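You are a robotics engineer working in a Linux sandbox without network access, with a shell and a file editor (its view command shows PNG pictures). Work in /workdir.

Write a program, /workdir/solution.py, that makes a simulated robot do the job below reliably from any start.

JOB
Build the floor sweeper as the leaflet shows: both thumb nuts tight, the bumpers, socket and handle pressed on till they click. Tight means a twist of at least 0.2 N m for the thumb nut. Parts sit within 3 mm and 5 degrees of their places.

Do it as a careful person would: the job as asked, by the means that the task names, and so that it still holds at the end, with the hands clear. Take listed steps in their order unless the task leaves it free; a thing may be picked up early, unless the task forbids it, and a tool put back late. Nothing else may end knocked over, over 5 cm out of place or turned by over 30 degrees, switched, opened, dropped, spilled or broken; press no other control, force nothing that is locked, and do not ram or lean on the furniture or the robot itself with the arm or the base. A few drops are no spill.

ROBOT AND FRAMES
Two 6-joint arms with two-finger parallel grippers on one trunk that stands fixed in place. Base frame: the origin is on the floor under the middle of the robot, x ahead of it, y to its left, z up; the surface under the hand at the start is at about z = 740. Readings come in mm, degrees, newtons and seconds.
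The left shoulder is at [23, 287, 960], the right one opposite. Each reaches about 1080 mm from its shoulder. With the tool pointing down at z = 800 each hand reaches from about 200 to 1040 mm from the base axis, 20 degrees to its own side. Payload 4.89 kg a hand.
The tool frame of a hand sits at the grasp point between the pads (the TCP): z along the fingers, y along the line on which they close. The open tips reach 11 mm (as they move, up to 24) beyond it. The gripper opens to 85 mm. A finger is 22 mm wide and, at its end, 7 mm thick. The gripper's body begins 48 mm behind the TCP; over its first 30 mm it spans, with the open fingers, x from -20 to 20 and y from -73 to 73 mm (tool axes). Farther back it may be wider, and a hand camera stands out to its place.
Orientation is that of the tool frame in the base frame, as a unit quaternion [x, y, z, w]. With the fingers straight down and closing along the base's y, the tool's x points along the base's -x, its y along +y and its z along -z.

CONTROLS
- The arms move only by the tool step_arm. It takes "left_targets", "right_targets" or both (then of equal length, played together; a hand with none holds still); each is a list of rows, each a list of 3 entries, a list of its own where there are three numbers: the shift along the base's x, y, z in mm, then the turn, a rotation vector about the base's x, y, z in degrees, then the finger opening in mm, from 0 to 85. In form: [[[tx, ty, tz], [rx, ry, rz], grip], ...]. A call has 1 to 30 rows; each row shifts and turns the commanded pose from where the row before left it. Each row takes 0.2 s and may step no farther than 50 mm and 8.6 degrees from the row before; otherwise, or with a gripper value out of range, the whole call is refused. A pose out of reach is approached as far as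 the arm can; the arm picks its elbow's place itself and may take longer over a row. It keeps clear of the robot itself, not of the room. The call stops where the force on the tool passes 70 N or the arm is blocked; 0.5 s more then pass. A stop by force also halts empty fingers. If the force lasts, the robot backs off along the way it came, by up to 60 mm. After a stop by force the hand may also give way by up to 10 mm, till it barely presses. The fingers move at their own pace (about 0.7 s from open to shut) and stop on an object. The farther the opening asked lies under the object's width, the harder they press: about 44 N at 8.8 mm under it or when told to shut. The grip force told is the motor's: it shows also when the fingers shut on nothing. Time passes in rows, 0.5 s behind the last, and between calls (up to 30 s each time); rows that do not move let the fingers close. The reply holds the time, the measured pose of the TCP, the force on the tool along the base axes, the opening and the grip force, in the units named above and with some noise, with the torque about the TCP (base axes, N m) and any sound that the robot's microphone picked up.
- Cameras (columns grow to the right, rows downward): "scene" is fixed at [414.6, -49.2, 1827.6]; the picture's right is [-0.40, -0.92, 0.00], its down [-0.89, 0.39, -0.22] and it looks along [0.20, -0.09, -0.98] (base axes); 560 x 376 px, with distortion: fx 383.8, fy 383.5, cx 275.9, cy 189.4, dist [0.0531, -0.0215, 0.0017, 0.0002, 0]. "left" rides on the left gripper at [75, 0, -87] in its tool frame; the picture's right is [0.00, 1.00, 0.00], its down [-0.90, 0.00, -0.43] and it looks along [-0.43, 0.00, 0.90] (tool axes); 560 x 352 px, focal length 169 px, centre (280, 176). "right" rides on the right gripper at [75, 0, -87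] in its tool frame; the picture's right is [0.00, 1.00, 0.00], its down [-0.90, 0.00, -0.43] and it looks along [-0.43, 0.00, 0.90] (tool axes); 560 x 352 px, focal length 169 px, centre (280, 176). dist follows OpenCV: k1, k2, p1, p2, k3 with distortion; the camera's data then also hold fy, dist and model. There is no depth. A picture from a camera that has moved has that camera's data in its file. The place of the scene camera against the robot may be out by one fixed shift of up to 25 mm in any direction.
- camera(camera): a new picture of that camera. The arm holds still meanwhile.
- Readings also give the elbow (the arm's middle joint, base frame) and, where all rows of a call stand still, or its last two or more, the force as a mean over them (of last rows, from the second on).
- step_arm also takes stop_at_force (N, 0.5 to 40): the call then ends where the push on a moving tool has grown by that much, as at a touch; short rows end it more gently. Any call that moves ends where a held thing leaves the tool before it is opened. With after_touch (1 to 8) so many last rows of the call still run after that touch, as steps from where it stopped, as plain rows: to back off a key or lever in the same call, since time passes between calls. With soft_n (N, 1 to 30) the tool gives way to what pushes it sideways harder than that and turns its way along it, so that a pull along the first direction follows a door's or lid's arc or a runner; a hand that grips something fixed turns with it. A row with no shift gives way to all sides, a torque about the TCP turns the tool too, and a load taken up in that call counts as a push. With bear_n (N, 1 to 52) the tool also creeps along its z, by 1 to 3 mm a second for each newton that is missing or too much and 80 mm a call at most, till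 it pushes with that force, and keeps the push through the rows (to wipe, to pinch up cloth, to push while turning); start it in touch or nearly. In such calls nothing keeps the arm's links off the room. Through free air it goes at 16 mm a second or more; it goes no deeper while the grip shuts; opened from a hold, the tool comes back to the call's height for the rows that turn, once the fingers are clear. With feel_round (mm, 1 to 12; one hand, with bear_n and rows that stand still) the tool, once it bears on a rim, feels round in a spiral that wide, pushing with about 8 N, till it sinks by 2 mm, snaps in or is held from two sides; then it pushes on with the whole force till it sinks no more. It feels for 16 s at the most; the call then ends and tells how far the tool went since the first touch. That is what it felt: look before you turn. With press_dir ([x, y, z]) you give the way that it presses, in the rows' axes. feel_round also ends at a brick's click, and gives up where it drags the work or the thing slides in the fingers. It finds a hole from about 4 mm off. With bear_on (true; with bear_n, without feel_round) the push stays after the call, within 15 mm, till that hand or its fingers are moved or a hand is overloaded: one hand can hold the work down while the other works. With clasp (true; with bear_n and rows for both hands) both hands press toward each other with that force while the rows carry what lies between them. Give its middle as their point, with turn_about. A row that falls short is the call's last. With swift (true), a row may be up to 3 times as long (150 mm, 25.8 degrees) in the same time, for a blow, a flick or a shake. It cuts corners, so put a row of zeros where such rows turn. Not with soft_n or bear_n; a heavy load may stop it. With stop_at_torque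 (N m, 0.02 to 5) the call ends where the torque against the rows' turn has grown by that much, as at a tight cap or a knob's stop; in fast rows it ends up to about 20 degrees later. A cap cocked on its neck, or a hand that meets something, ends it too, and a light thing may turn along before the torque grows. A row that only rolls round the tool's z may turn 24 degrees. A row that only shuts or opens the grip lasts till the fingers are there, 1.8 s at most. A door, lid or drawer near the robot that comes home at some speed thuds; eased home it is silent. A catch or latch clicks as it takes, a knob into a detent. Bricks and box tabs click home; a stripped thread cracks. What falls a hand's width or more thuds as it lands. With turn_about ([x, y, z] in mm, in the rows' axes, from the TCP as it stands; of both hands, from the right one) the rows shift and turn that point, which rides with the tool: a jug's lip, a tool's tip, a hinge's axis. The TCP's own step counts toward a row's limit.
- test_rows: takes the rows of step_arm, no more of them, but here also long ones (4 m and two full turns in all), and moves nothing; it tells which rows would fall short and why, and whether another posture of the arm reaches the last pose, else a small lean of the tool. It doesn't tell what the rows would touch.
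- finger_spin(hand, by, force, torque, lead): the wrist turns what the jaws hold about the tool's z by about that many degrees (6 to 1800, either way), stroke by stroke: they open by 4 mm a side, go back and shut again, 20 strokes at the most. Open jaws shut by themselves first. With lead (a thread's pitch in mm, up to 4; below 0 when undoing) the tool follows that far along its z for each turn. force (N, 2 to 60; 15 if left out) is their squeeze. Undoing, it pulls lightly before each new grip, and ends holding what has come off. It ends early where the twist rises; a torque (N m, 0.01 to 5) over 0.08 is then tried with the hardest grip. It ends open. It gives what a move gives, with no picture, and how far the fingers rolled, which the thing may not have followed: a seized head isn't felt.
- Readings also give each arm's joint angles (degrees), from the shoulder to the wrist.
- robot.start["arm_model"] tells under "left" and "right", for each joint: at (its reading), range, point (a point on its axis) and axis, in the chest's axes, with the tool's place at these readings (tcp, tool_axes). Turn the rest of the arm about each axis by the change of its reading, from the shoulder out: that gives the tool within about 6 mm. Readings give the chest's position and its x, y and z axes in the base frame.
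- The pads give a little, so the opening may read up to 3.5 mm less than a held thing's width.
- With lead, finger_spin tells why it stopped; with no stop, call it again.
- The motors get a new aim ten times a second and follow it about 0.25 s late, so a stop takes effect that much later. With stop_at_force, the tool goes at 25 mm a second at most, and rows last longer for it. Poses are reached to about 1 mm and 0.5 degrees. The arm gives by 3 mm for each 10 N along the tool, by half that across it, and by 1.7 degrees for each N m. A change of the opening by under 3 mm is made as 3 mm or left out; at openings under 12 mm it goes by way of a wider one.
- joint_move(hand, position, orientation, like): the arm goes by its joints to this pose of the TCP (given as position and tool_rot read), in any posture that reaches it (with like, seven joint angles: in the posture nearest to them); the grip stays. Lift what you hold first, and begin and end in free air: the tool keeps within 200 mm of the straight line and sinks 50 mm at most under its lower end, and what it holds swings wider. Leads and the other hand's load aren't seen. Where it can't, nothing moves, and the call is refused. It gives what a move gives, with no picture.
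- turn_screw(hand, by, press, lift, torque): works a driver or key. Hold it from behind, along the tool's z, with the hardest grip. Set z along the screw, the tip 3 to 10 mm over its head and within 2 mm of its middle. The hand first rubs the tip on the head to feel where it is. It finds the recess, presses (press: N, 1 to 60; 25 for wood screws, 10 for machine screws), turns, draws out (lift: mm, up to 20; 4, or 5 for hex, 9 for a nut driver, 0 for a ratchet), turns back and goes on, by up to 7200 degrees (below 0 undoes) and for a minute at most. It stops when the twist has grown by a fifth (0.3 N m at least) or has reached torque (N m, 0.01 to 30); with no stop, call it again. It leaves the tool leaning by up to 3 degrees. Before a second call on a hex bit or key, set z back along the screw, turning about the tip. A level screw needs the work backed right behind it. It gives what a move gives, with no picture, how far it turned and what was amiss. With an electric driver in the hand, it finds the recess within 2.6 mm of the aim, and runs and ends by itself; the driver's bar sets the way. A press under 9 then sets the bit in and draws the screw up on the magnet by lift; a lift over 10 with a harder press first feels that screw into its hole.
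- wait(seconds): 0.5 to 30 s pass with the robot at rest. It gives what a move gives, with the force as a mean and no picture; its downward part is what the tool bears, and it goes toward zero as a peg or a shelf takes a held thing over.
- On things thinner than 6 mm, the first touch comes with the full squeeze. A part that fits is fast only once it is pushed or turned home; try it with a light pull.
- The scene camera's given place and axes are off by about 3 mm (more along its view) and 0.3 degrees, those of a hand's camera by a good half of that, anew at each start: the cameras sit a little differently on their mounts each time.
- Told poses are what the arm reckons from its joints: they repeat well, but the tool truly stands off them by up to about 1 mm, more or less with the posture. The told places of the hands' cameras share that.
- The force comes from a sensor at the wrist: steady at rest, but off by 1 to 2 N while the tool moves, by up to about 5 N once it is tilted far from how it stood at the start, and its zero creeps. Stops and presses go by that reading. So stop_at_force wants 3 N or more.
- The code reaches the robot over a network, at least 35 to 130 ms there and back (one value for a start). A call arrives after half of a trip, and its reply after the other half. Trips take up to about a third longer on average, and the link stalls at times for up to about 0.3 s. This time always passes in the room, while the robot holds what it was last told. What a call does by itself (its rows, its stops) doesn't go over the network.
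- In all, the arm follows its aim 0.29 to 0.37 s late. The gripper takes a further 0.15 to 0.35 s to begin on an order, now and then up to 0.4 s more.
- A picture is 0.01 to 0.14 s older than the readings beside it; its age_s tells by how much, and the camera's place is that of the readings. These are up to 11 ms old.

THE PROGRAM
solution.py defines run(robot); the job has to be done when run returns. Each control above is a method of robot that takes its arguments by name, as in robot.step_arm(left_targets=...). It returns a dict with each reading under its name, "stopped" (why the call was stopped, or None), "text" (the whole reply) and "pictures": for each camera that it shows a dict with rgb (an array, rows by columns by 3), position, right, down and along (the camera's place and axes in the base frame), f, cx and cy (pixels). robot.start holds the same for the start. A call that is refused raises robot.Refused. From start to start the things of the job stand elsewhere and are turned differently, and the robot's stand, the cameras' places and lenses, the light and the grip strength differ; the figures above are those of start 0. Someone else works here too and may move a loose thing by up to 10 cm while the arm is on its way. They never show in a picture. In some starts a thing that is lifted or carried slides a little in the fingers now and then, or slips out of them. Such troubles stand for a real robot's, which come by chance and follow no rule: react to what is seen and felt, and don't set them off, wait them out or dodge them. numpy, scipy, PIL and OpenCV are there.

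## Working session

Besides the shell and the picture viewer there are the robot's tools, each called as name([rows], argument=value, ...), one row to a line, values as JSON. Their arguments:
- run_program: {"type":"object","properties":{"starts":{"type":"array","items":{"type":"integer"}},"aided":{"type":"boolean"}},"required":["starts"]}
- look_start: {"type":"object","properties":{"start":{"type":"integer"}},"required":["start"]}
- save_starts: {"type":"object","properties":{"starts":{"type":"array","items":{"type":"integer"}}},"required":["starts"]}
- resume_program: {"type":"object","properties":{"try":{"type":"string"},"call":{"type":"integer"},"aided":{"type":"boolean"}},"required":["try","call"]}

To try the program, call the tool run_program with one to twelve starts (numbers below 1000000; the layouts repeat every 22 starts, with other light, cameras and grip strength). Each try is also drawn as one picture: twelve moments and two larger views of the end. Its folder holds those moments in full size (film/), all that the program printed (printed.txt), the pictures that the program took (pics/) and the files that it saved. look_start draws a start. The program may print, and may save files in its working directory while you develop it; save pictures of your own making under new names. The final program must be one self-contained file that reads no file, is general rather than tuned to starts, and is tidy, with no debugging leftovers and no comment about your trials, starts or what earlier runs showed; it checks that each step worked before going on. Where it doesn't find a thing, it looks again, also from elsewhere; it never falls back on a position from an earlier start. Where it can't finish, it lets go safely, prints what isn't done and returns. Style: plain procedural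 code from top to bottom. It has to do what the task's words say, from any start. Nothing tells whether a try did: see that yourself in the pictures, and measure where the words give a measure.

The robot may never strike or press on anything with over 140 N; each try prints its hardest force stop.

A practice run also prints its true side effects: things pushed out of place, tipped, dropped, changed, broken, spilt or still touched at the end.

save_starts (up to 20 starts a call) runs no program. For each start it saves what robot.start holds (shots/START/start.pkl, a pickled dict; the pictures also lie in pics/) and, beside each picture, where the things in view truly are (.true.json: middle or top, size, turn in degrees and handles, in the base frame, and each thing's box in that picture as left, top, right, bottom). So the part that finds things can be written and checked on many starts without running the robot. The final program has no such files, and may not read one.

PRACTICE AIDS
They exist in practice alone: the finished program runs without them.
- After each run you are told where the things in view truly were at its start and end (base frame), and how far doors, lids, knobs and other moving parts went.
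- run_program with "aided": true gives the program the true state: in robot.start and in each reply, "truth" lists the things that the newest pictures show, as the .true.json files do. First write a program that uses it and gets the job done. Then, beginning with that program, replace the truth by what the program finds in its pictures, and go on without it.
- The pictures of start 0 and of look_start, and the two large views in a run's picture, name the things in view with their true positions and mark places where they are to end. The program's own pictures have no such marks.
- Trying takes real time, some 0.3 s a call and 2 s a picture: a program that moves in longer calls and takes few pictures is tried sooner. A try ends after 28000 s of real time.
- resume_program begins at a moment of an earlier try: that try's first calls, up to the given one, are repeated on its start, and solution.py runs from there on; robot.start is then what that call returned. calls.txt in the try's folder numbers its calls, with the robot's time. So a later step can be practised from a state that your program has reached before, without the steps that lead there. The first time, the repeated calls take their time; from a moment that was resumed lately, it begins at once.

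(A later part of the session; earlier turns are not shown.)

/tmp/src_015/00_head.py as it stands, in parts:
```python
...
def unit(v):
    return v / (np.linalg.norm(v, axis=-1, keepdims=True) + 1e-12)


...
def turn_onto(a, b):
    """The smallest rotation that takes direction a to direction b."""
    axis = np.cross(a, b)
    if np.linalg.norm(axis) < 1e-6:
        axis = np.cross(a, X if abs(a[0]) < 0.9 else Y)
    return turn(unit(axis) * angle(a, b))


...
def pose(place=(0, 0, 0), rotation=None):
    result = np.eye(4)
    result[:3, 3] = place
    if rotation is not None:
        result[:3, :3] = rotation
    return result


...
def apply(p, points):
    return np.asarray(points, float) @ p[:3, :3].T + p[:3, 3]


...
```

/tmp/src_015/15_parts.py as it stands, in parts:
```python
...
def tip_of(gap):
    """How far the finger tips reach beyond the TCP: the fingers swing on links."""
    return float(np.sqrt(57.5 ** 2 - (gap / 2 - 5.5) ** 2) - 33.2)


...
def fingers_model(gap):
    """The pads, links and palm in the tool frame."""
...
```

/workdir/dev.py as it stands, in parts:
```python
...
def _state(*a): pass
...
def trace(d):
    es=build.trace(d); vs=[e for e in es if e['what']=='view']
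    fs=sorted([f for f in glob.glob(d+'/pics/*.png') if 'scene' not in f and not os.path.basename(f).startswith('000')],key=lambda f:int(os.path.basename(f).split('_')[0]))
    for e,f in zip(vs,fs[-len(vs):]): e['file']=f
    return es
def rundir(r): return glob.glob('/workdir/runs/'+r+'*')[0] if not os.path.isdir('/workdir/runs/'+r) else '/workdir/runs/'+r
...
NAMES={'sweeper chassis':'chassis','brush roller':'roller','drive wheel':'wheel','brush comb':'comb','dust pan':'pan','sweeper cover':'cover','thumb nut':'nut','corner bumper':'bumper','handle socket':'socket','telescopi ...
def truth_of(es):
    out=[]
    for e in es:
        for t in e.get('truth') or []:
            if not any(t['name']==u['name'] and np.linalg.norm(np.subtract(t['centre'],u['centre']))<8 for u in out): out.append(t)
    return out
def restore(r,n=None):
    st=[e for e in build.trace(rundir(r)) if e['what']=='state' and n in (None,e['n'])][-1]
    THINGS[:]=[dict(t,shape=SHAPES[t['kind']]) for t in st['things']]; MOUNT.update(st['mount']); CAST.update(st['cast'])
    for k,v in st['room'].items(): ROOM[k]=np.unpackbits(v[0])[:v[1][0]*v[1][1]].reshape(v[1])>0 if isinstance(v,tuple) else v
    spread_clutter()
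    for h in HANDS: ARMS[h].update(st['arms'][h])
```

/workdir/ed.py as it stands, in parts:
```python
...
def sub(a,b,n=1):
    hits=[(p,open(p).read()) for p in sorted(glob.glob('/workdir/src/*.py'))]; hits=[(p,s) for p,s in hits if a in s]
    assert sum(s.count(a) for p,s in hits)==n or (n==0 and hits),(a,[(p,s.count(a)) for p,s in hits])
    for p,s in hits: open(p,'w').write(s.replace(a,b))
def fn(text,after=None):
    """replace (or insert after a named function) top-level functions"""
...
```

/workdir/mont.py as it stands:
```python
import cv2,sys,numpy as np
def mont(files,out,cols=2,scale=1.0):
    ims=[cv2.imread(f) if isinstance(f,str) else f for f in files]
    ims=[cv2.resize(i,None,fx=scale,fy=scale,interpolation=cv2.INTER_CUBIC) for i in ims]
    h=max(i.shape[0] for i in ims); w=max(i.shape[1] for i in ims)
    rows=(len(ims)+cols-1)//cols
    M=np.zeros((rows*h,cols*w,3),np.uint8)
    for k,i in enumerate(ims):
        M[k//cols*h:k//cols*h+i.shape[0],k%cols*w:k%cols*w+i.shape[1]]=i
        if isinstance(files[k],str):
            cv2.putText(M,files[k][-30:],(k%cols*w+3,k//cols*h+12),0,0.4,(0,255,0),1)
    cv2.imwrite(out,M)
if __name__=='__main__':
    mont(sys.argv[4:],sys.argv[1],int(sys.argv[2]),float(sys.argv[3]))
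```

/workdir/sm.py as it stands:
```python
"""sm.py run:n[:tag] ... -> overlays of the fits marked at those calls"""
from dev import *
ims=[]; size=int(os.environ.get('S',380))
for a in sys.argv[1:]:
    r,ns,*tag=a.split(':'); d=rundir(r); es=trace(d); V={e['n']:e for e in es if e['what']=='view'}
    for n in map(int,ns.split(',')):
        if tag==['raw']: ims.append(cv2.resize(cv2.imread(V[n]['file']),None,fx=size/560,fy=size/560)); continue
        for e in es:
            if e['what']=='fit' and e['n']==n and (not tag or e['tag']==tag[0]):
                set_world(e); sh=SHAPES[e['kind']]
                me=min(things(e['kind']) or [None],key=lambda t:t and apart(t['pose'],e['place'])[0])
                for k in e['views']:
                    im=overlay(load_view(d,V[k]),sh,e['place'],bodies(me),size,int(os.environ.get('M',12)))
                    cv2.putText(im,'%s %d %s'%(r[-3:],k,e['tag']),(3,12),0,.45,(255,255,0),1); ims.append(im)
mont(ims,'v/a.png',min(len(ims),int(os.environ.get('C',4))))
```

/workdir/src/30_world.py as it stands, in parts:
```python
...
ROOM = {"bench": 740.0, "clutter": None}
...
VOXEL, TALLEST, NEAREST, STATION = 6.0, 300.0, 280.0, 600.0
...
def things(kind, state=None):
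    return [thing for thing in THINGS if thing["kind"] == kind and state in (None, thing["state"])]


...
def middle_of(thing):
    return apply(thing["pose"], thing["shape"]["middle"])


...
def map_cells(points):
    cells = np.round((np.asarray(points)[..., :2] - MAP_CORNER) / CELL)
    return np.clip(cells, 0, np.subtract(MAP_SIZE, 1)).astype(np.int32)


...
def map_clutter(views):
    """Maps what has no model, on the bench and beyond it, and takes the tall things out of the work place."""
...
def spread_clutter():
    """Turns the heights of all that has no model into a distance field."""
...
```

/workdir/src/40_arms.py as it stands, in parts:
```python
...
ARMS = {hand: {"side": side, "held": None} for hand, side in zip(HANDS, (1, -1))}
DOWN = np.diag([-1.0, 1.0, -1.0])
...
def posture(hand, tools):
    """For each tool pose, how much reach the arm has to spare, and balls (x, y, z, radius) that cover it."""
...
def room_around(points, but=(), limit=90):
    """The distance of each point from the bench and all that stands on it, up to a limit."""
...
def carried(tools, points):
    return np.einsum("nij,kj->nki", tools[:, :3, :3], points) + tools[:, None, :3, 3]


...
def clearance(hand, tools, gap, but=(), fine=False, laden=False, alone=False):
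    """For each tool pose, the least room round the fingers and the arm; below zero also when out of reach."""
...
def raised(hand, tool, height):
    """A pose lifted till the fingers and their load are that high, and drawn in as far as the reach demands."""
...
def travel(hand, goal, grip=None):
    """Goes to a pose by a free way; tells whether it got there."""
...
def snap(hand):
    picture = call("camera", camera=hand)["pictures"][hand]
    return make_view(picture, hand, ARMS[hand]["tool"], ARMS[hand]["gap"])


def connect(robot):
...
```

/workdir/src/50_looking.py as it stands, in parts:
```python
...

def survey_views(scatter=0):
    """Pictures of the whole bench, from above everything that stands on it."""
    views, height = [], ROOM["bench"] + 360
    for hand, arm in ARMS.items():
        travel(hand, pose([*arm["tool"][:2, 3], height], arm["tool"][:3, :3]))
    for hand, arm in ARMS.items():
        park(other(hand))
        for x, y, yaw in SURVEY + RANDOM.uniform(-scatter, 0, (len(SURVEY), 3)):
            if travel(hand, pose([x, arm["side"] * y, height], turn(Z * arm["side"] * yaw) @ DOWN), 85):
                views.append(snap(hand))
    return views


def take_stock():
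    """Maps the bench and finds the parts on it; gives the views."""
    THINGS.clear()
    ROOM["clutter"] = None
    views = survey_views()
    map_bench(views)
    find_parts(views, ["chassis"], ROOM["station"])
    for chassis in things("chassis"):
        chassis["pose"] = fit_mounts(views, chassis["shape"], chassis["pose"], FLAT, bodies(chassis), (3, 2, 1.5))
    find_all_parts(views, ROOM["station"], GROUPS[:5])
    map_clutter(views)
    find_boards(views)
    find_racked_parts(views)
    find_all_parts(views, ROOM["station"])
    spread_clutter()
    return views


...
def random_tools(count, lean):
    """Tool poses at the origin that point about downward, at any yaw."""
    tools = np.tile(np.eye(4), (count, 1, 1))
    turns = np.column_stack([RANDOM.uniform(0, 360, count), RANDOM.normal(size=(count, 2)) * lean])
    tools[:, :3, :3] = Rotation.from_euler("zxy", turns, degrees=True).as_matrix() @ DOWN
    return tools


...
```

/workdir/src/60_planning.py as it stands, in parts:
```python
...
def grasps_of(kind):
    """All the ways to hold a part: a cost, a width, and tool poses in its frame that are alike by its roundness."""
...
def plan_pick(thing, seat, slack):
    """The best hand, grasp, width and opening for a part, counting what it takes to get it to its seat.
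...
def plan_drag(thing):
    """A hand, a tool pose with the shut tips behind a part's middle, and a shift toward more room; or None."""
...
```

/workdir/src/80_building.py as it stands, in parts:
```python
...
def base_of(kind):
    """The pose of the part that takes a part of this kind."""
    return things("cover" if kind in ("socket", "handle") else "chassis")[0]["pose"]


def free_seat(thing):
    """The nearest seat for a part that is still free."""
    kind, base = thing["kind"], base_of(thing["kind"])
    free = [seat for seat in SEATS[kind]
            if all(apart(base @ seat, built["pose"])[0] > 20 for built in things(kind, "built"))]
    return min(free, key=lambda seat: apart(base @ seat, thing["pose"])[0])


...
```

```bash
cd /workdir && cat > /tmp/d5.py <<'E'
import sys; sys.path.insert(0,'/workdir')
from dev import *
restore('016_start52',182)
L_=things('leaflet')[0]; print(L_['pose'], apply(L_['pose'],[[0,-210,0],[190,-210,0]]), things('handle')[0]['pose'][:3,3])
for thing in things('wheel','loose'):
    thing['pose']=pose([1011.23,-238.87,754.82],turn_onto(Z,np.array([-0.12,0.35,0.93])))
    hand='right'
    for shift in np.array([[-60,0,0],[-50,20,0],[0,-50,0]],float):
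        tools = random_tools(8000, 40)
        corners = carried(tools, np.array([[x, y, tip_of(0)] for x in (-11, 11) for y in (-7.5, 7.5)]))
        leading = np.exp(corners @ (unit(shift) - Z) / 5)[..., None]
        leading /= leading.sum(axis=1, keepdims=True)
        spot = middle_of(thing) - unit(shift) * 0.6 * np.median(thing["shape"]["half"])
        tools[:, :3, 3] = spot - np.sum(corners * leading, axis=1)
        tools[:, 2, 3] = spot[2] - corners[..., 2].min(axis=1)
        tools=tools[posture(hand,tools)[0]>0]
        c=clearance(hand,tools,0,[thing],fine=True,alone=True); print(shift)
        for k in np.argsort(-c)[:6]:
            t=tools[k:k+1]; balls=posture(hand,t)[1]; rb=room_around(balls[:,:-6,:3],[thing])-balls[:,:-6,3]-4
            pts=carried(t,fingers_model(0)['hull']); rf=room_around(pts,[thing])
            print(round(c[k],1),t[0,:3,2],t[0,:3,0],'ball %.1f'%rb.min(),rb.argmin(),balls[0,rb.argmin()],'fing %.1f'%rf.min(),pts[0,rf.argmin()],posture(hand,t)[0])
E
python3 /tmp/d5.py; S=760 C=2 python3 sm.py 017_start52:6,10:raw
```

```text
[[  1.    -0.04   0.   977.98]
 [  0.04   1.    -0.   -15.88]
 [ -0.     0.     1.   740.04]
 [  0.     0.     0.     1.  ]] [[ 986.29 -225.71  740.02]
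 [1176.14 -218.19  740.02]] [ 840.22 -287.62  746.94]
[-60.   0.   0.]
2.0 [ 0.78 -0.11 -0.61] [-0.48  0.52 -0.71] ball 5.0 9 [ 744.11 -218.53  829.92   48.  ] fing -1.1 [1007.18 -220.75  783.22] [80.67]
1.5 [ 0.79 -0.11 -0.6 ] [ 0.3  -0.8   0.53] ball 2.4 9 [ 742.84 -222.07  827.32   48.  ] fing 0.3 [1008.17 -225.18  788.79] [82.69]
1.1 [ 0.78 -0.07 -0.63] [ 0.07 -0.98  0.21] ball 1.1 5 [ 820.96 -223.39  929.16   50.  ] fing 3.4 [1004.27 -228.37  787.99] [85.73]
0.9 [ 0.78 -0.13 -0.61] [ 0.29 -0.79  0.54] ball 5.4 9 [ 743.97 -217.08  830.32   48.  ] fing -0.4 [1008.77 -224.47  788.74] [80.35]
0.3 [ 0.71 -0.09 -0.7 ] [-0.08 -1.    0.04] ball 3.3 10 [ 773.87 -284.39  875.24   48.  ] fing -0.7 [1002.78 -224.39  775.03] [76.99]
0.2 [ 0.77 -0.13 -0.62] [-0.05 -0.99  0.14] ball 6.4 9 [ 742.46 -215.06  831.4    48.  ] fing 0.2 [1008.45 -225.04  785.68] [81.08]
[-50.  20.   0.]
7.3 [ 0.76 -0.18 -0.62] [-0.05 -0.97  0.22] ball 7.9 9 [ 743.08 -211.87  832.83   48.  ] fing 7.4 [1001.78 -232.52  789.01] [79.54]
6.1 [ 0.74 -0.14 -0.66] [ 0.16  0.99 -0.03] ball 9.2 10 [ 768.17 -281.92  863.06   48.  ] fing 6.1 [1005.22 -224.95  797.55] [80.58]
5.6 [ 0.74 -0.18 -0.65] [ 0.01  0.96 -0.27] ball 8.2 10 [ 770.14 -272.4   862.04   48.  ] fing 5.7 [1011.05 -223.52  809.76] [76.65]
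3.8 [ 0.78 -0.15 -0.61] [ 0.23 -0.83  0.5 ] ball 4.9 9 [ 743.3  -215.44  829.86   48.  ] fing 3.8 [1005.59 -228.8   791.86] [80.4]
2.8 [ 0.78 -0.14 -0.61] [0.6  0.45 0.66] ball 6.4 9 [ 744.39 -215.49  831.36   48.  ] fing -0.3 [1007.72 -224.59  783.91] [79.56]
2.5 [ 0.74 -0.17 -0.65] [ 0.42 -0.62  0.66] ball 6.3 12 [ 778.92 -333.07  862.3    55.  ] fing 0.1 [1008.12 -224.96  786.23] [74.47]
[  0. -50.   0.]
-0.8 [ 0.7  -0.15 -0.7 ] [0.68 0.43 0.6 ] ball -0.3 12 [ 776.44 -315.61  879.77   55.  ] fing -0.9 [1004.19 -200.89  780.22] [76.75]
-0.9 [ 0.72 -0.12 -0.68] [0.19 0.98 0.03] ball 5.5 12 [ 772.25 -320.44  871.08   55.  ] fing -1.3 [1005.1  -207.86  780.16] [80.54]
-1.0 [ 0.7  -0.02 -0.72] [-0.16 -0.98 -0.13] ball 10.8 5 [ 830.82 -211.89  952.07   50.  ] fing -1.2 [1008.91 -212.1   788.95] [85.91]
-1.0 [ 0.69 -0.01 -0.72] [-0.39 -0.85 -0.36] ball 5.5 5 [ 832.29 -216.99  955.76   50.  ] fing -1.4 [1008.82 -213.11  788.23] [86.83]
-1.0 [ 0.71 -0.09 -0.69] [ 0.68 -0.16  0.72] ball 9.8 12 [ 773.05 -331.36  876.53   55.  ] fing -1.0 [ 999.13 -218.92  766.96] [81.81]
-1.1 [ 0.65 -0.08 -0.76] [-0.76 -0.18 -0.63] ball 1.6 12 [ 784.07 -331.9   900.27   55.  ] fing -1.2 [1008.84 -220.83  787.95] [73.34]
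```

View /workdir/v/a.png

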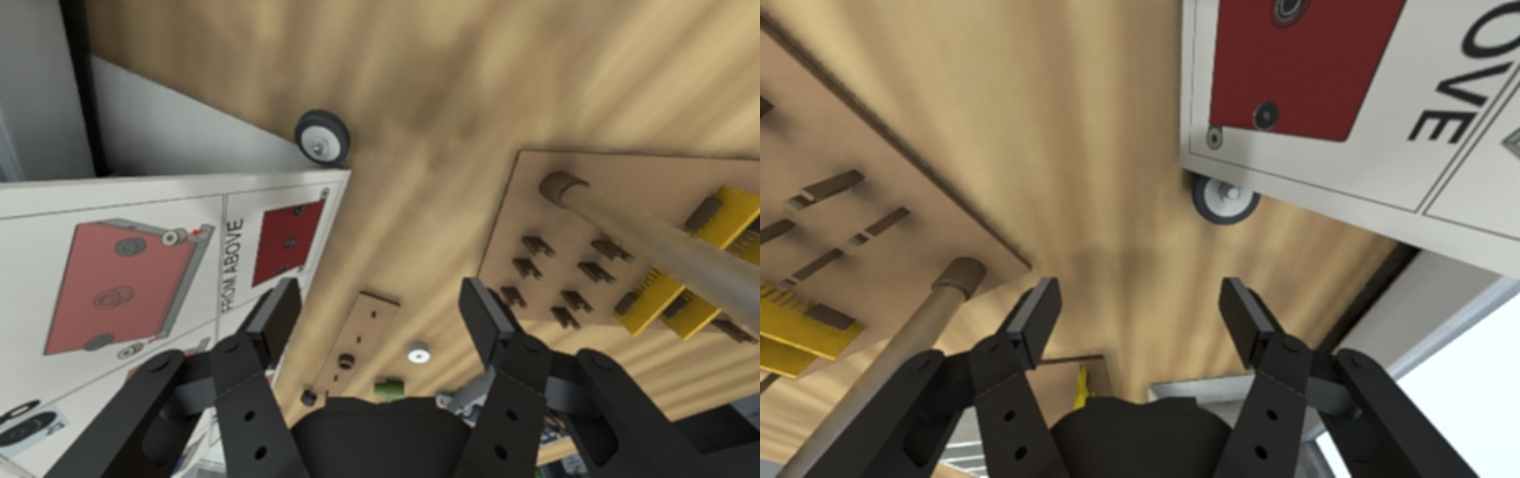

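```bash
cd /workdir && sed -i 's/tools=tools\[posture(hand,tools)\[0\]>0\]/tools=tools[(posture(hand,tools)[0]>0)\&(tools[:,1,2]>0.1)]/; s/,\[-50,20,0\],\[0,-50,0\]/,[-50,-25,0]/' /tmp/d5.py && cat >> /tmp/d5.py <<'E'
H=ROOM['height']
print('    ',' '.join('%4d'%y for y in range(-400,-700,-20)))
for x in range(1000,640,-15): print('%4d'%x,' '.join('%4d'%H[tuple(map_cells([x,y]))] for y in range(-400,-700,-20)))
for t in truth_of(trace(rundir('016_start52'))[:14]):
    if t['name'] not in NAMES: print(t['name'],t['centre'],t['size'],t['yaw'])
for s in (8,):
    for f in glob.glob('shots/%d/pics/*scene*.true.json'%s): print([t['centre'] for t in json.load(open(f)) if 'wheel' in t['name']] if isinstance(json.load(open(f)),list) else str(json.load(open(f)))[:300])
E
python3 /tmp/d5.py
```

```text
[[  1.    -0.04   0.   977.98]
 [  0.04   1.    -0.   -15.88]
 [ -0.     0.     1.   740.04]
 [  0.     0.     0.     1.  ]] [[ 986.29 -225.71  740.02]
 [1176.14 -218.19  740.02]] [ 840.22 -287.62  746.94]
[-60.   0.   0.]
-3.9 [ 0.42  0.44 -0.8 ] [ 0.45 -0.86 -0.23] ball -3.9 13 [ 759.36 -471.82  957.58   55.  ] fing 13.1 [1015.88 -237.69  767.09] [43.85]
-5.6 [ 0.43  0.43 -0.79] [-0.64  0.76  0.07] ball -5.6 13 [ 760.23 -472.49  954.65   55.  ] fing 14.3 [1022.55 -238.6   817.1 ] [42.82]
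-6.4 [ 0.4   0.45 -0.8 ] [ 0.12 -0.89 -0.44] ball -6.4 8 [ 831.43 -345.46  934.56   50.  ] fing 6.3 [1013.39 -230.79  778.03] [41.38]
-7.5 [ 0.4   0.51 -0.76] [-0.72  0.69  0.09] ball -7.5 12 [ 823.46 -494.45  922.52   55.  ] fing 14.9 [1036.47 -252.69  754.91] [37.22]
-7.6 [ 0.37  0.53 -0.76] [-0.26  0.85  0.46] ball -7.6 12 [ 823.62 -491.86  928.21   55.  ] fing 8.0 [1013.43 -232.66  774.78] [37.56]
-8.0 [ 0.45  0.42 -0.79] [-0.72 -0.36 -0.6 ] ball -8.0 13 [ 756.22 -465.41  953.94   55.  ] fing 8.3 [1008.91 -232.22  810.52] [47.78]
[-50. -25.   0.]
-6.1 [ 0.41  0.48 -0.78] [ 0.88 -0.43  0.2 ] ball -6.1 12 [ 822.14 -478.21  925.86   55.  ] fing 5.3 [1013.69 -229.93  813.92] [40.09]
-7.5 [ 0.4   0.5  -0.77] [0.49 0.59 0.64] ball -7.5 13 [ 761.76 -476.52  950.89   55.  ] fing 5.1 [1013.98 -229.68  786.33] [40.75]
-7.6 [ 0.4   0.49 -0.77] [-0.45  0.84  0.3 ] ball -7.6 13 [ 757.82 -472.15  954.07   55.  ] fing 3.0 [1006.77 -227.9   774.6 ] [45.49]
-8.2 [ 0.39  0.51 -0.77] [-0.53  0.81  0.26] ball -8.2 13 [ 759.16 -477.55  952.56   55.  ] fing 4.8 [1011.72 -229.56  779.59] [43.54]
-8.9 [ 0.36  0.52 -0.77] [-0.61  0.76  0.22] ball -8.9 12 [ 824.86 -486.84  929.63   55.  ] fing 6.6 [1013.35 -231.2   777.31] [36.84]
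-8.9 [ 0.39  0.45 -0.8 ] [0.65 0.48 0.59] ball -8.9 8 [ 833.68 -343.1   934.2    50.  ] fing 3.9 [1015.74 -228.45  789.74] [38.86]
     -400 -420 -440 -460 -480 -500 -520 -540 -560 -580 -600 -620 -640 -660 -680
1000    0    0    0    0    0    0  300  300  300  300  300  300  300  300  300
 985    0    0    0    0    0    0  300  300  300  300  300  300  300  300  300
 970    0    0    0    0    0    0  300  300  300  300  300  300  300  300  300
 955    0    0    0    0    0    0  300  300  300  300  300  300  300  300  300
 940    0    0    0    0    0    0    0    0    0    0    0    0    0    0    0
 925    0    0    0    0    0   60   60   48   60   60   60   60   60   60  300
 910    0    0    0  108  108  108  120  120  120  120  120  120  300  108    0
 895    0    0  144  144  168  168  168  168  168  168  300  156  144    0    0
 880    0    0    0  156  300  300  300  216  204  192  168  156    0    0    0
 865    0    0    0    0    0    0    0    0    0    0    0    0    0    0    0
 850    0    0    0    0    0    0    0    0    0    0    0    0    0    0   24
 835    0    0    0    0    0    0    0    0    0    0    0    0    0   36   48
 820    0    0    0    0    0    0    0    0    0    0    0    0    0   60   60
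 805    0    0    0   72   48   72   60   24   60   48   84   60    0   84   84
 790    0    0    0   72   60   84   72   84   84   96   96   60   24   96   96
 775    0    0    0   96   60   96   96  108  108  120   96   60   24  120  120
 760    0    0    0  120   84  120   84  132  132  132   96   60   24  132  132
 745    0    0    0  144   84  144  144  156  156  132   96   60    0  156  156
 730    0    0    0  156   72  156  168  168  168  132   96   48    0  168  168
 715    0    0    0  168   60  144  168  180  156  120   96   48    0  180  132
 700    0    0    0  144   48  132  144  120  108  120   84   48    0  144  132
 685    0    0    0  120   48  108   72  108   72   84   60   36    0  108  108
 670    0    0    0   60   36   72   48    0   48    0   60   36    0    0   60
 655    0    0    0    0    0    0    0    0    0    0   24    0    0    0   24
{'time_s': 0.0, 'things': [{'name': 'sweeper chassis', 'centre': [606.0, -20.0, 768.0], 'size': [248.0, 150.0, 57.0], 'yaw': 179.0, 'tilt': 0, 'foot_top_z': [740.0, 797.0], 'box': [258, 169, 333, 265]}, {'name': 'brush roller', 'centre': [642.0, -184.0, 758.0], 'size': [147.0, 36.0, 36.0], 'yaw': -1
```

```bash
cd /workdir && cat > /tmp/p.py <<'E'
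import sys; sys.path.insert(0,'/workdir')
from ed import *
fn('''
def flanking_views():
    """Where the bench goes on beside the work place, pictures from there; they show how high the things between are."""
    views, (x, y) = [], things("leaflet")[0]["pose"][:2, 3]
    for hand, arm in ARMS.items():
        for nearer, aside in ((120, 780), (260, 700)):
            tool = raised(hand, pose([x - nearer, y + arm["side"] * aside, 0], DOWN), TALLEST + 35)
            if ROOM["top"][tuple(map_cells(tool[:3, 3]))] and travel(hand, tool, 85):
                views.append(snap(hand))
    return views
''',after='survey_views')
sub("    map_clutter(views)\n","    map_clutter(views + flanking_views())\n")
E
python3 /tmp/p.py
cat > e8.py <<'E'
def devrun(robot):
    connect(robot)
    take_stock(); _state("stock")
E
python3 build.py dev e8.py
```

```text
2204 lines
```

run_program(starts=[52,51,50,65], aided=true)

```text
start 52: the program ran to its end; ended at 76 s after 28 calls; force stops 0; side effects: none; picture: runs/018_start52/film.png
truly, at the start (base frame, mm): sweeper chassis middle [606.0, -20.0, 768.0], turned 179.0 degrees; brush roller middle [642.0, -185.0, 758.0], turned -154.0 degrees; drive wheel middle [736.0, -200.0, 769.0], turned -66.0 degrees; drive wheel middle [543.0, -280.0, 757.0], turned 21.0 degrees; drive wheel middle [1011.0, -239.0, 755.0], turned -71.0 degrees; drive wheel middle [959.0, -326.0, 754.0], turned -86.0 degrees; brush comb middle [661.0, -294.0, 761.0], turned -66.0 degrees; dust pan middle [825.0, 233.0, 756.0], turned -79.0 degrees; brush comb middle [704.0, -275.0, 761.0], turned -66.0 degrees; dust pan middle [951.0, 362.0, 756.0], turned 140.0 degrees; sweeper cover middle [618.0, 229.0, 757.0], turned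 43.0 degrees; thumb nut middle [908.0, 149.0, 752.0], turned 61.0 degrees; corner bumper middle [948.0, 256.0, 747.0], turned -14.0 degrees; thumb nut middle [783.0, 129.0, 747.0], turned 175.0 degrees; corner bumper middle [816.0, -45.0, 747.0], turned -36.0 degrees; handle socket middle [809.0, 54.0, 752.0], turned -155.0 degrees
truly, at the end (base frame, mm): sweeper chassis middle [606.0, -20.0, 768.0], turned 179.0 degrees; brush roller middle [642.0, -185.0, 758.0], turned -154.0 degrees; drive wheel middle [736.0, -200.0, 769.0], turned -66.0 degrees; drive wheel middle [543.0, -280.0, 757.0], turned 21.0 degrees; drive wheel middle [1011.0, -239.0, 755.0], turned -71.0 degrees; drive wheel middle [959.0, -326.0, 754.0], turned -86.0 degrees; brush comb middle [661.0, -294.0, 761.0], turned -66.0 degrees; dust pan middle [825.0, 233.0, 756.0], turned -79.0 degrees; brush comb middle [704.0, -275.0, 761.0], turned -66.0 degrees; dust pan middle [951.0, 362.0, 756.0], turned 140.0 degrees; sweeper cover middle [618.0, 229.0, 757.0], turned 43.0 degrees; corner bumper middle [948.0, 256.0, 747.0], turned -14.0 degrees; corner bumper middle [816.0, -45.0, 747.0], turned -36.0 degrees; handle socket middle [809.0, 54.0, 752.0], turned -155.0 degrees; telescopic handle middle [840.0, -287.0, 853.0], turned -66.0 degrees; lane divider middle [735.0, -604.0, 773.0], turned -90.0 degrees
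calls 28 clock 76.3 real 191 cpu 67

start 51: the program ran to its end; ended at 76 s after 28 calls; force stops 0; side effects: none; picture: runs/018_start51/film.png
truly, at the start (base frame, mm): sweeper chassis middle [587.0, -75.0, 768.0], turned -90.0 degrees; brush roller middle [444.0, -247.0, 758.0], turned -67.0 degrees; drive wheel middle [426.0, -64.0, 754.0], turned 19.0 degrees; drive wheel middle [814.0, -358.0, 754.0], turned -180.0 degrees; drive wheel middle [649.0, -455.0, 754.0], turned 2.0 degrees; drive wheel middle [486.0, -366.0, 754.0], turned -116.0 degrees; brush comb middle [595.0, -345.0, 761.0], turned -90.0 degrees; dust pan middle [695.0, 131.0, 756.0], turned 87.0 degrees; brush comb middle [642.0, -345.0, 761.0], turned -90.0 degrees; dust pan middle [702.0, 256.0, 756.0], turned -14.0 degrees; sweeper cover middle [482.0, 195.0, 757.0], turned 87.0 degrees; thumb nut middle [772.0, 89.0, 747.0], turned 28.0 degrees; corner bumper middle [725.0, -137.0, 755.0], turned 11.0 degrees; thumb nut middle [758.0, -30.0, 755.0], turned 3.0 degrees; corner bumper middle [771.0, -474.0, 747.0], turned -112.0 degrees; handle socket middle [791.0, 18.0, 752.0], turned 86.0 degrees
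truly, at the end (base frame, mm): sweeper chassis middle [587.0, -75.0, 768.0], turned -90.0 degrees; brush roller middle [444.0, -247.0, 758.0], turned -67.0 degrees; drive wheel middle [426.0, -64.0, 754.0], turned 19.0 degrees; drive wheel middle [814.0, -358.0, 754.0], turned -180.0 degrees; drive wheel middle [649.0, -455.0, 754.0], turned 2.0 degrees; drive wheel middle [486.0, -366.0, 754.0], turned -116.0 degrees; brush comb middle [595.0, -345.0, 761.0], turned -90.0 degrees; dust pan middle [695.0, 131.0, 756.0], turned 87.0 degrees; brush comb middle [642.0, -345.0, 761.0], turned -90.0 degrees; dust pan middle [702.0, 256.0, 756.0], turned -14.0 degrees; sweeper cover middle [482.0, 195.0, 757.0], turned 87.0 degrees; thumb nut middle [772.0, 89.0, 747.0], turned 28.0 degrees; corner bumper middle [725.0, -137.0, 755.0], turned 11.0 degrees; thumb nut middle [758.0, -30.0, 755.0], turned 3.0 degrees; corner bumper middle [771.0, -474.0, 747.0], turned -112.0 degrees; handle socket middle [791.0, 18.0, 752.0], turned 86.0 degrees
calls 28 clock 76.1 real 196 cpu 69

start 50: the program ran to its end; ended at 76 s after 28 calls; force stops 0; side effects: none; picture: runs/018_start50/film.png
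truly, at the start (base frame, mm): sweeper chassis middle [667.0, -77.0, 768.0], turned -92.0 degrees; brush roller middle [507.0, -259.0, 763.0], turned -7.0 degrees; drive wheel middle [617.0, -459.0, 754.0], turned -36.0 degrees; drive wheel middle [858.0, -341.0, 754.0], turned 177.0 degrees; drive wheel middle [805.0, -471.0, 754.0], turned 165.0 degrees; drive wheel middle [766.0, -512.0, 754.0], turned 96.0 degrees; brush comb middle [645.0, -345.0, 761.0], turned -90.0 degrees; dust pan middle [743.0, 171.0, 756.0], turned -94.0 degrees; brush comb middle [692.0, -345.0, 761.0], turned -90.0 degrees; dust pan middle [862.0, 239.0, 756.0], turned 25.0 degrees; sweeper cover middle [568.0, 231.0, 757.0], turned 35.0 degrees; thumb nut middle [549.0, -136.0, 747.0], turned -90.0 degrees; corner bumper middle [818.0, 128.0, 747.0], turned 54.0 degrees; thumb nut middle [462.0, -122.0, 747.0], turned 160.0 degrees; corner bumper middle [970.0, -324.0, 747.0], turned -21.0 degrees; handle socket middle [416.0, -46.0, 752.0], turned -147.0 degrees
truly, at the end (base frame, mm): sweeper chassis middle [667.0, -77.0, 768.0], turned -92.0 degrees; brush roller middle [507.0, -259.0, 763.0], turned -7.0 degrees; drive wheel middle [617.0, -459.0, 754.0], turned -36.0 degrees; drive wheel middle [858.0, -341.0, 754.0], turned 177.0 degrees; drive wheel middle [805.0, -471.0, 754.0], turned 165.0 degrees; drive wheel middle [766.0, -512.0, 754.0], turned 96.0 degrees; brush comb middle [645.0, -345.0, 761.0], turned -90.0 degrees; dust pan middle [743.0, 171.0, 756.0], turned -94.0 degrees; brush comb middle [692.0, -345.0, 761.0], turned -90.0 degrees; dust pan middle [862.0, 239.0, 756.0], turned 25.0 degrees; sweeper cover middle [568.0, 231.0, 757.0], turned 35.0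 degrees; thumb nut middle [549.0, -136.0, 747.0], turned -90.0 degrees; thumb nut middle [462.0, -122.0, 747.0], turned 160.0 degrees; corner bumper middle [970.0, -324.0, 747.0], turned -21.0 degrees; handle socket middle [416.0, -46.0, 752.0], turned -147.0 degrees; telescopic handle middle [812.0, -411.0, 853.0], turned -90.0 degrees
calls 28 clock 75.5 real 189 cpu 70

start 65: the program ran to its end; ended at 78 s after 28 calls; force stops 0; side effects: none; picture: runs/018_start65/film.png
truly, at the start (base frame, mm): sweeper chassis middle [494.0, 17.0, 768.0], turned 10.0 degrees; brush roller middle [566.0, -235.0, 762.0], turned -53.0 degrees; drive wheel middle [915.0, -236.0, 754.0], turned 17.0 degrees; drive wheel middle [910.0, -276.0, 754.0], turned -170.0 degrees; drive wheel middle [758.0, -34.0, 754.0], turned 123.0 degrees; drive wheel middle [797.0, -346.0, 754.0], turned 54.0 degrees; brush comb middle [695.0, -195.0, 761.0], turned -90.0 degrees; dust pan middle [798.0, 398.0, 756.0], turned 78.0 degrees; brush comb middle [742.0, -195.0, 761.0], turned -90.0 degrees; dust pan middle [953.0, 366.0, 756.0], turned 38.0 degrees; sweeper cover middle [549.0, 313.0, 757.0], turned -5.0 degrees; thumb nut middle [664.0, 71.0, 747.0], turned 13.0 degrees; corner bumper middle [751.0, 273.0, 747.0], turned 15.0 degrees; thumb nut middle [756.0, 200.0, 747.0], turned 40.0 degrees; corner bumper middle [697.0, 120.0, 747.0], turned -109.0 degrees; handle socket middle [866.0, 241.0, 752.0], turned 107.0 degrees
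truly, at the end (base frame, mm): sweeper chassis middle [494.0, 17.0, 768.0], turned 10.0 degrees; brush roller middle [566.0, -235.0, 762.0], turned -53.0 degrees; drive wheel middle [915.0, -236.0, 754.0], turned 17.0 degrees; drive wheel middle [910.0, -276.0, 754.0], turned -170.0 degrees; drive wheel middle [758.0, -34.0, 754.0], turned 123.0 degrees; drive wheel middle [797.0, -346.0, 754.0], turned 54.0 degrees; brush comb middle [695.0, -195.0, 761.0], turned -90.0 degrees; dust pan middle [798.0, 398.0, 756.0], turned 78.0 degrees; brush comb middle [742.0, -195.0, 761.0], turned -90.0 degrees; dust pan middle [953.0, 366.0, 756.0], turned 38.0 degrees; sweeper cover middle [549.0, 313.0, 757.0], turned -5.0 degrees; thumb nut middle [664.0, 71.0, 747.0], turned 13.0 degrees; corner bumper middle [751.0, 273.0, 747.0], turned 15.0 degrees; handle socket middle [866.0, 241.0, 752.0], turned 107.0 degrees; telescopic handle middle [862.0, -261.0, 853.0], turned -90.0 degrees; lane divider middle [685.0, -554.0, 773.0], turned -90.0 degrees
calls 28 clock 77.4 real 180 cpu 69
```

```bash
cd /workdir && cat > /tmp/d6.py <<'E'
import sys; sys.path.insert(0,'/workdir')
from dev import *
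import dev
restore('018_start52')
H=ROOM['height']
print('    ',' '.join('%4d'%y for y in range(-420,-660,-20)))
for x in range(940,640,-15): print('%4d'%x,' '.join('%4d'%H[tuple(map_cells([x,y]))] for y in range(-420,-660,-20)))
for t in truth_of(trace(rundir('018_start52'))):
    if t['name'] not in NAMES: print(t['name'],t['centre'],t['size'],t['yaw'])
for r in ('52','65','50'):
    restore('018_start'+r); H=ROOM['height']
    restore('016_start'+r,[e['n'] for e in trace(rundir('016_start'+r)) if e['what']=='state'][0]); ROOM['height']=H; spread_clutter()
    for th in things('wheel','loose'):
        if r=='52' and th['pose'][0,3]>990: th['pose']=pose([1011.23,-238.87,754.82],turn_onto(Z,np.array([-0.12,0.35,0.93])))
        th['tries']=1; last=[None]; dev.log=lambda *a: last.__setitem__(0,a)
        t=time.time(); p=plan_pick(th,base_of('wheel')@free_seat(th),0); print(r,th['pose'][:3,3],'pick',last[0] and last[0][1:],round(time.time()-t))
        if not p: plan_drag(th); print('   ',last[0])
E
python3 /tmp/d6.py | sed 's/np.float64//g; s/array//g; s/\(\.[0-9][0-9]\)[0-9]*/\1/g'
```

```text
     -420 -440 -460 -480 -500 -520 -540 -560 -580 -600 -620 -640
 940    0    0    0    0    0    0    0    0    0   24    0    0
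 925    0    0   24   24   60   60   60   60   60   60   36    0
 910    0    0  108  120  120  120  108  120  120  120  120    0
 895    0  144  144  144  144  156  144  144  144  168  156  168
 880    0  144  168  168  168  180  180  180  180  168  156    0
 865    0    0    0    0    0    0    0    0    0    0    0    0
 850    0    0    0    0    0    0    0    0    0    0    0    0
 835    0    0    0    0    0    0    0    0    0    0    0    0
 820    0    0    0    0    0    0    0    0    0    0    0    0
 805    0    0   72   48   60   72   48   72   24   84    0    0
 790    0    0   72   60   84   84   96   96  120   84    0    0
 775    0    0   72   84  108   96  108   84  132   84    0    0
 760    0    0   72   72  120   96  132  168  132   84    0    0
 745    0    0   72   84  120  144  180  168  132   96    0    0
 730    0    0   72   84  120  144  180  168  132   96    0    0
 715    0    0   60   60  120  144  132  168  132   96    0    0
 700    0    0   60   48  108   72  132  156   24   72    0    0
 685    0    0   60   48  108   60  108   72    0   72    0    0
 670    0    0   48   36   36   60    0   60    0   60    0    0
 655    0    0    0    0    0    0    0    0    0    0    0    0
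52 [ 543.8  -279.48  754.44] pick ('right', (3.56), (3.81), 0, 0, 38, 14, (3.92), ([ 0.01, -0.01, -1.  ])) 4
52 [1011.23 -238.87  754.82] pick None 5
    ('drag', 'right', (1.68), (3.79), ([19.7 ,  3.47,  0.  ]), ([ 0.66, -0.16, -0.73]), ([ 0.45, -0.69,  0.56]))
52 [ 736.2  -199.38  766.14] pick ('right', (0.87), (2.66), 0, 0, 12.6, 14, (0.50), ([-0.04,  0.02, -1.  ])) 4
52 [ 959.91 -323.56  751.34] pick ('right', (4.02), (4.40), 0, 0, 38, 14, (2.92), ([-0.01,  0.12, -0.99])) 3
65 [758.76 -35.34 750.67] pick ('right', (3.41), (3.84), 0, 0, 38, 14, (2.67), ([ 0.02, -0.06, -1.  ])) 4
65 [ 796.13 -347.85  752.86] pick ('right', (4.18), (4.44), 0, 0, 38, 14, (3.89), ([ 0.11, -0.14, -0.98])) 4
65 [ 913.39 -237.61  754.01] pick ('right', (5.43), (6.77), 1.5, 0, 38, 7, (1.62), ([-0.05, -0.16, -0.99])) 14
50 [ 858.42 -339.51  751.56] pick ('right', (4.47), (4.75), 1, 0, 38, 14, (3.63), ([ 0.01, -0.01, -1.  ])) 4
50 [ 615.62 -457.44  752.5 ] pick ('right', (4.17), (4.45), 0, 0, 38, 14, (3.65), ([ 0.08,  0.15, -0.99])) 3
50 [ 766.48 -511.73  752.39] pick ('right', (4.27), (5.62), 0, 0, 38, 14, (0.79), ([ 0.22, -0.04, -0.97])) 4
50 [ 806.42 -469.98  751.73] pick ('right', (4.54), (5.14), 0, 0, 38, 14, (1.97), ([-0.18,  0.13, -0.97])) 5
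```

```bash
cd /workdir && python3 - <<'E'
s=open('/tmp/d5.py').read().split("H=ROOM['height']")[0]
s=s.replace("restore('016_start52',182)","restore('018_start52'); H=ROOM['height']; restore('016_start52',182); ROOM['height']=H; spread_clutter()").replace('8000','20000')
s+='''
    for c,w,g in grasps_of('wheel'):
        pass
'''
open('/tmp/d5.py','w').write(s)
E
python3 /tmp/d5.py
```

```text
[[  1.    -0.04   0.   977.98]
 [  0.04   1.    -0.   -15.88]
 [ -0.     0.     1.   740.04]
 [  0.     0.     0.     1.  ]] [[ 986.29 -225.71  740.02]
 [1176.14 -218.19  740.02]] [ 840.22 -287.62  746.94]
[-60.   0.   0.]
3.9 [ 0.45  0.48 -0.75] [0.13 0.8  0.59] ball 3.9 8 [ 822.53 -354.41  915.48   50.  ] fing 6.3 [1013.07 -230.96  777.53] [50.32]
3.8 [ 0.43  0.49 -0.76] [0.06 0.82 0.57] ball 3.8 12 [ 814.62 -482.09  919.74   55.  ] fing 6.6 [1015.34 -231.1   781.7 ] [46.97]
3.2 [ 0.44  0.47 -0.77] [-0.79 -0.21 -0.58] ball 3.2 8 [ 826.32 -354.6   921.29   50.  ] fing 8.9 [1010.26 -232.95  815.02] [46.82]
3.1 [ 0.44  0.45 -0.77] [-0.48  0.85  0.22] ball 3.1 8 [ 824.28 -354.2   921.51   50.  ] fing 13.8 [1019.73 -238.22  774.22] [48.87]
3.1 [ 0.46  0.48 -0.75] [ 0.04 -0.85 -0.52] ball 3.1 8 [ 819.76 -352.47  915.05   50.  ] fing 6.2 [1011.07 -230.95  774.21] [52.92]
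2.8 [ 0.49  0.46 -0.75] [-0.54 -0.52 -0.67] ball 2.8 8 [ 817.69 -351.45  909.53   50.  ] fing 9.6 [1018.14 -234.06  783.11] [54.57]
[-50. -25.   0.]
3.8 [ 0.41  0.51 -0.76] [-0.55  0.8   0.24] ball 3.8 12 [ 815.13 -482.74  921.18   55.  ] fing 5.0 [1008.61 -229.75  770.59] [46.49]
3.2 [ 0.46  0.48 -0.75] [-0.82  0.56 -0.14] ball 3.2 13 [ 753.05 -476.17  941.42   55.  ] fing 7.3 [1011.29 -231.16  813.62] [50.16]
1.9 [ 0.41  0.52 -0.75] [ 0.32 -0.85 -0.41] ball 3.6 12 [ 815.16 -481.69  920.81   55.  ] fing 1.9 [1006.99 -226.76  778.16] [46.52]
1.8 [ 0.42  0.5  -0.76] [0.5  0.56 0.66] ball 1.8 12 [ 816.38 -481.63  918.44   55.  ] fing 4.7 [1014.63 -228.94  784.87] [45.18]
1.8 [ 0.44  0.48 -0.76] [-0.8   0.6  -0.08] ball 1.8 8 [ 826.81 -353.24  918.03   50.  ] fing 6.1 [1012.76 -230.38  813.9 ] [46.04]
1.7 [ 0.48  0.48 -0.73] [-0.12 -0.79 -0.6 ] ball 1.7 8 [ 815.87 -349.49  908.1    50.  ] fing 2.2 [1008.7  -227.02  780.09] [56.13]
```

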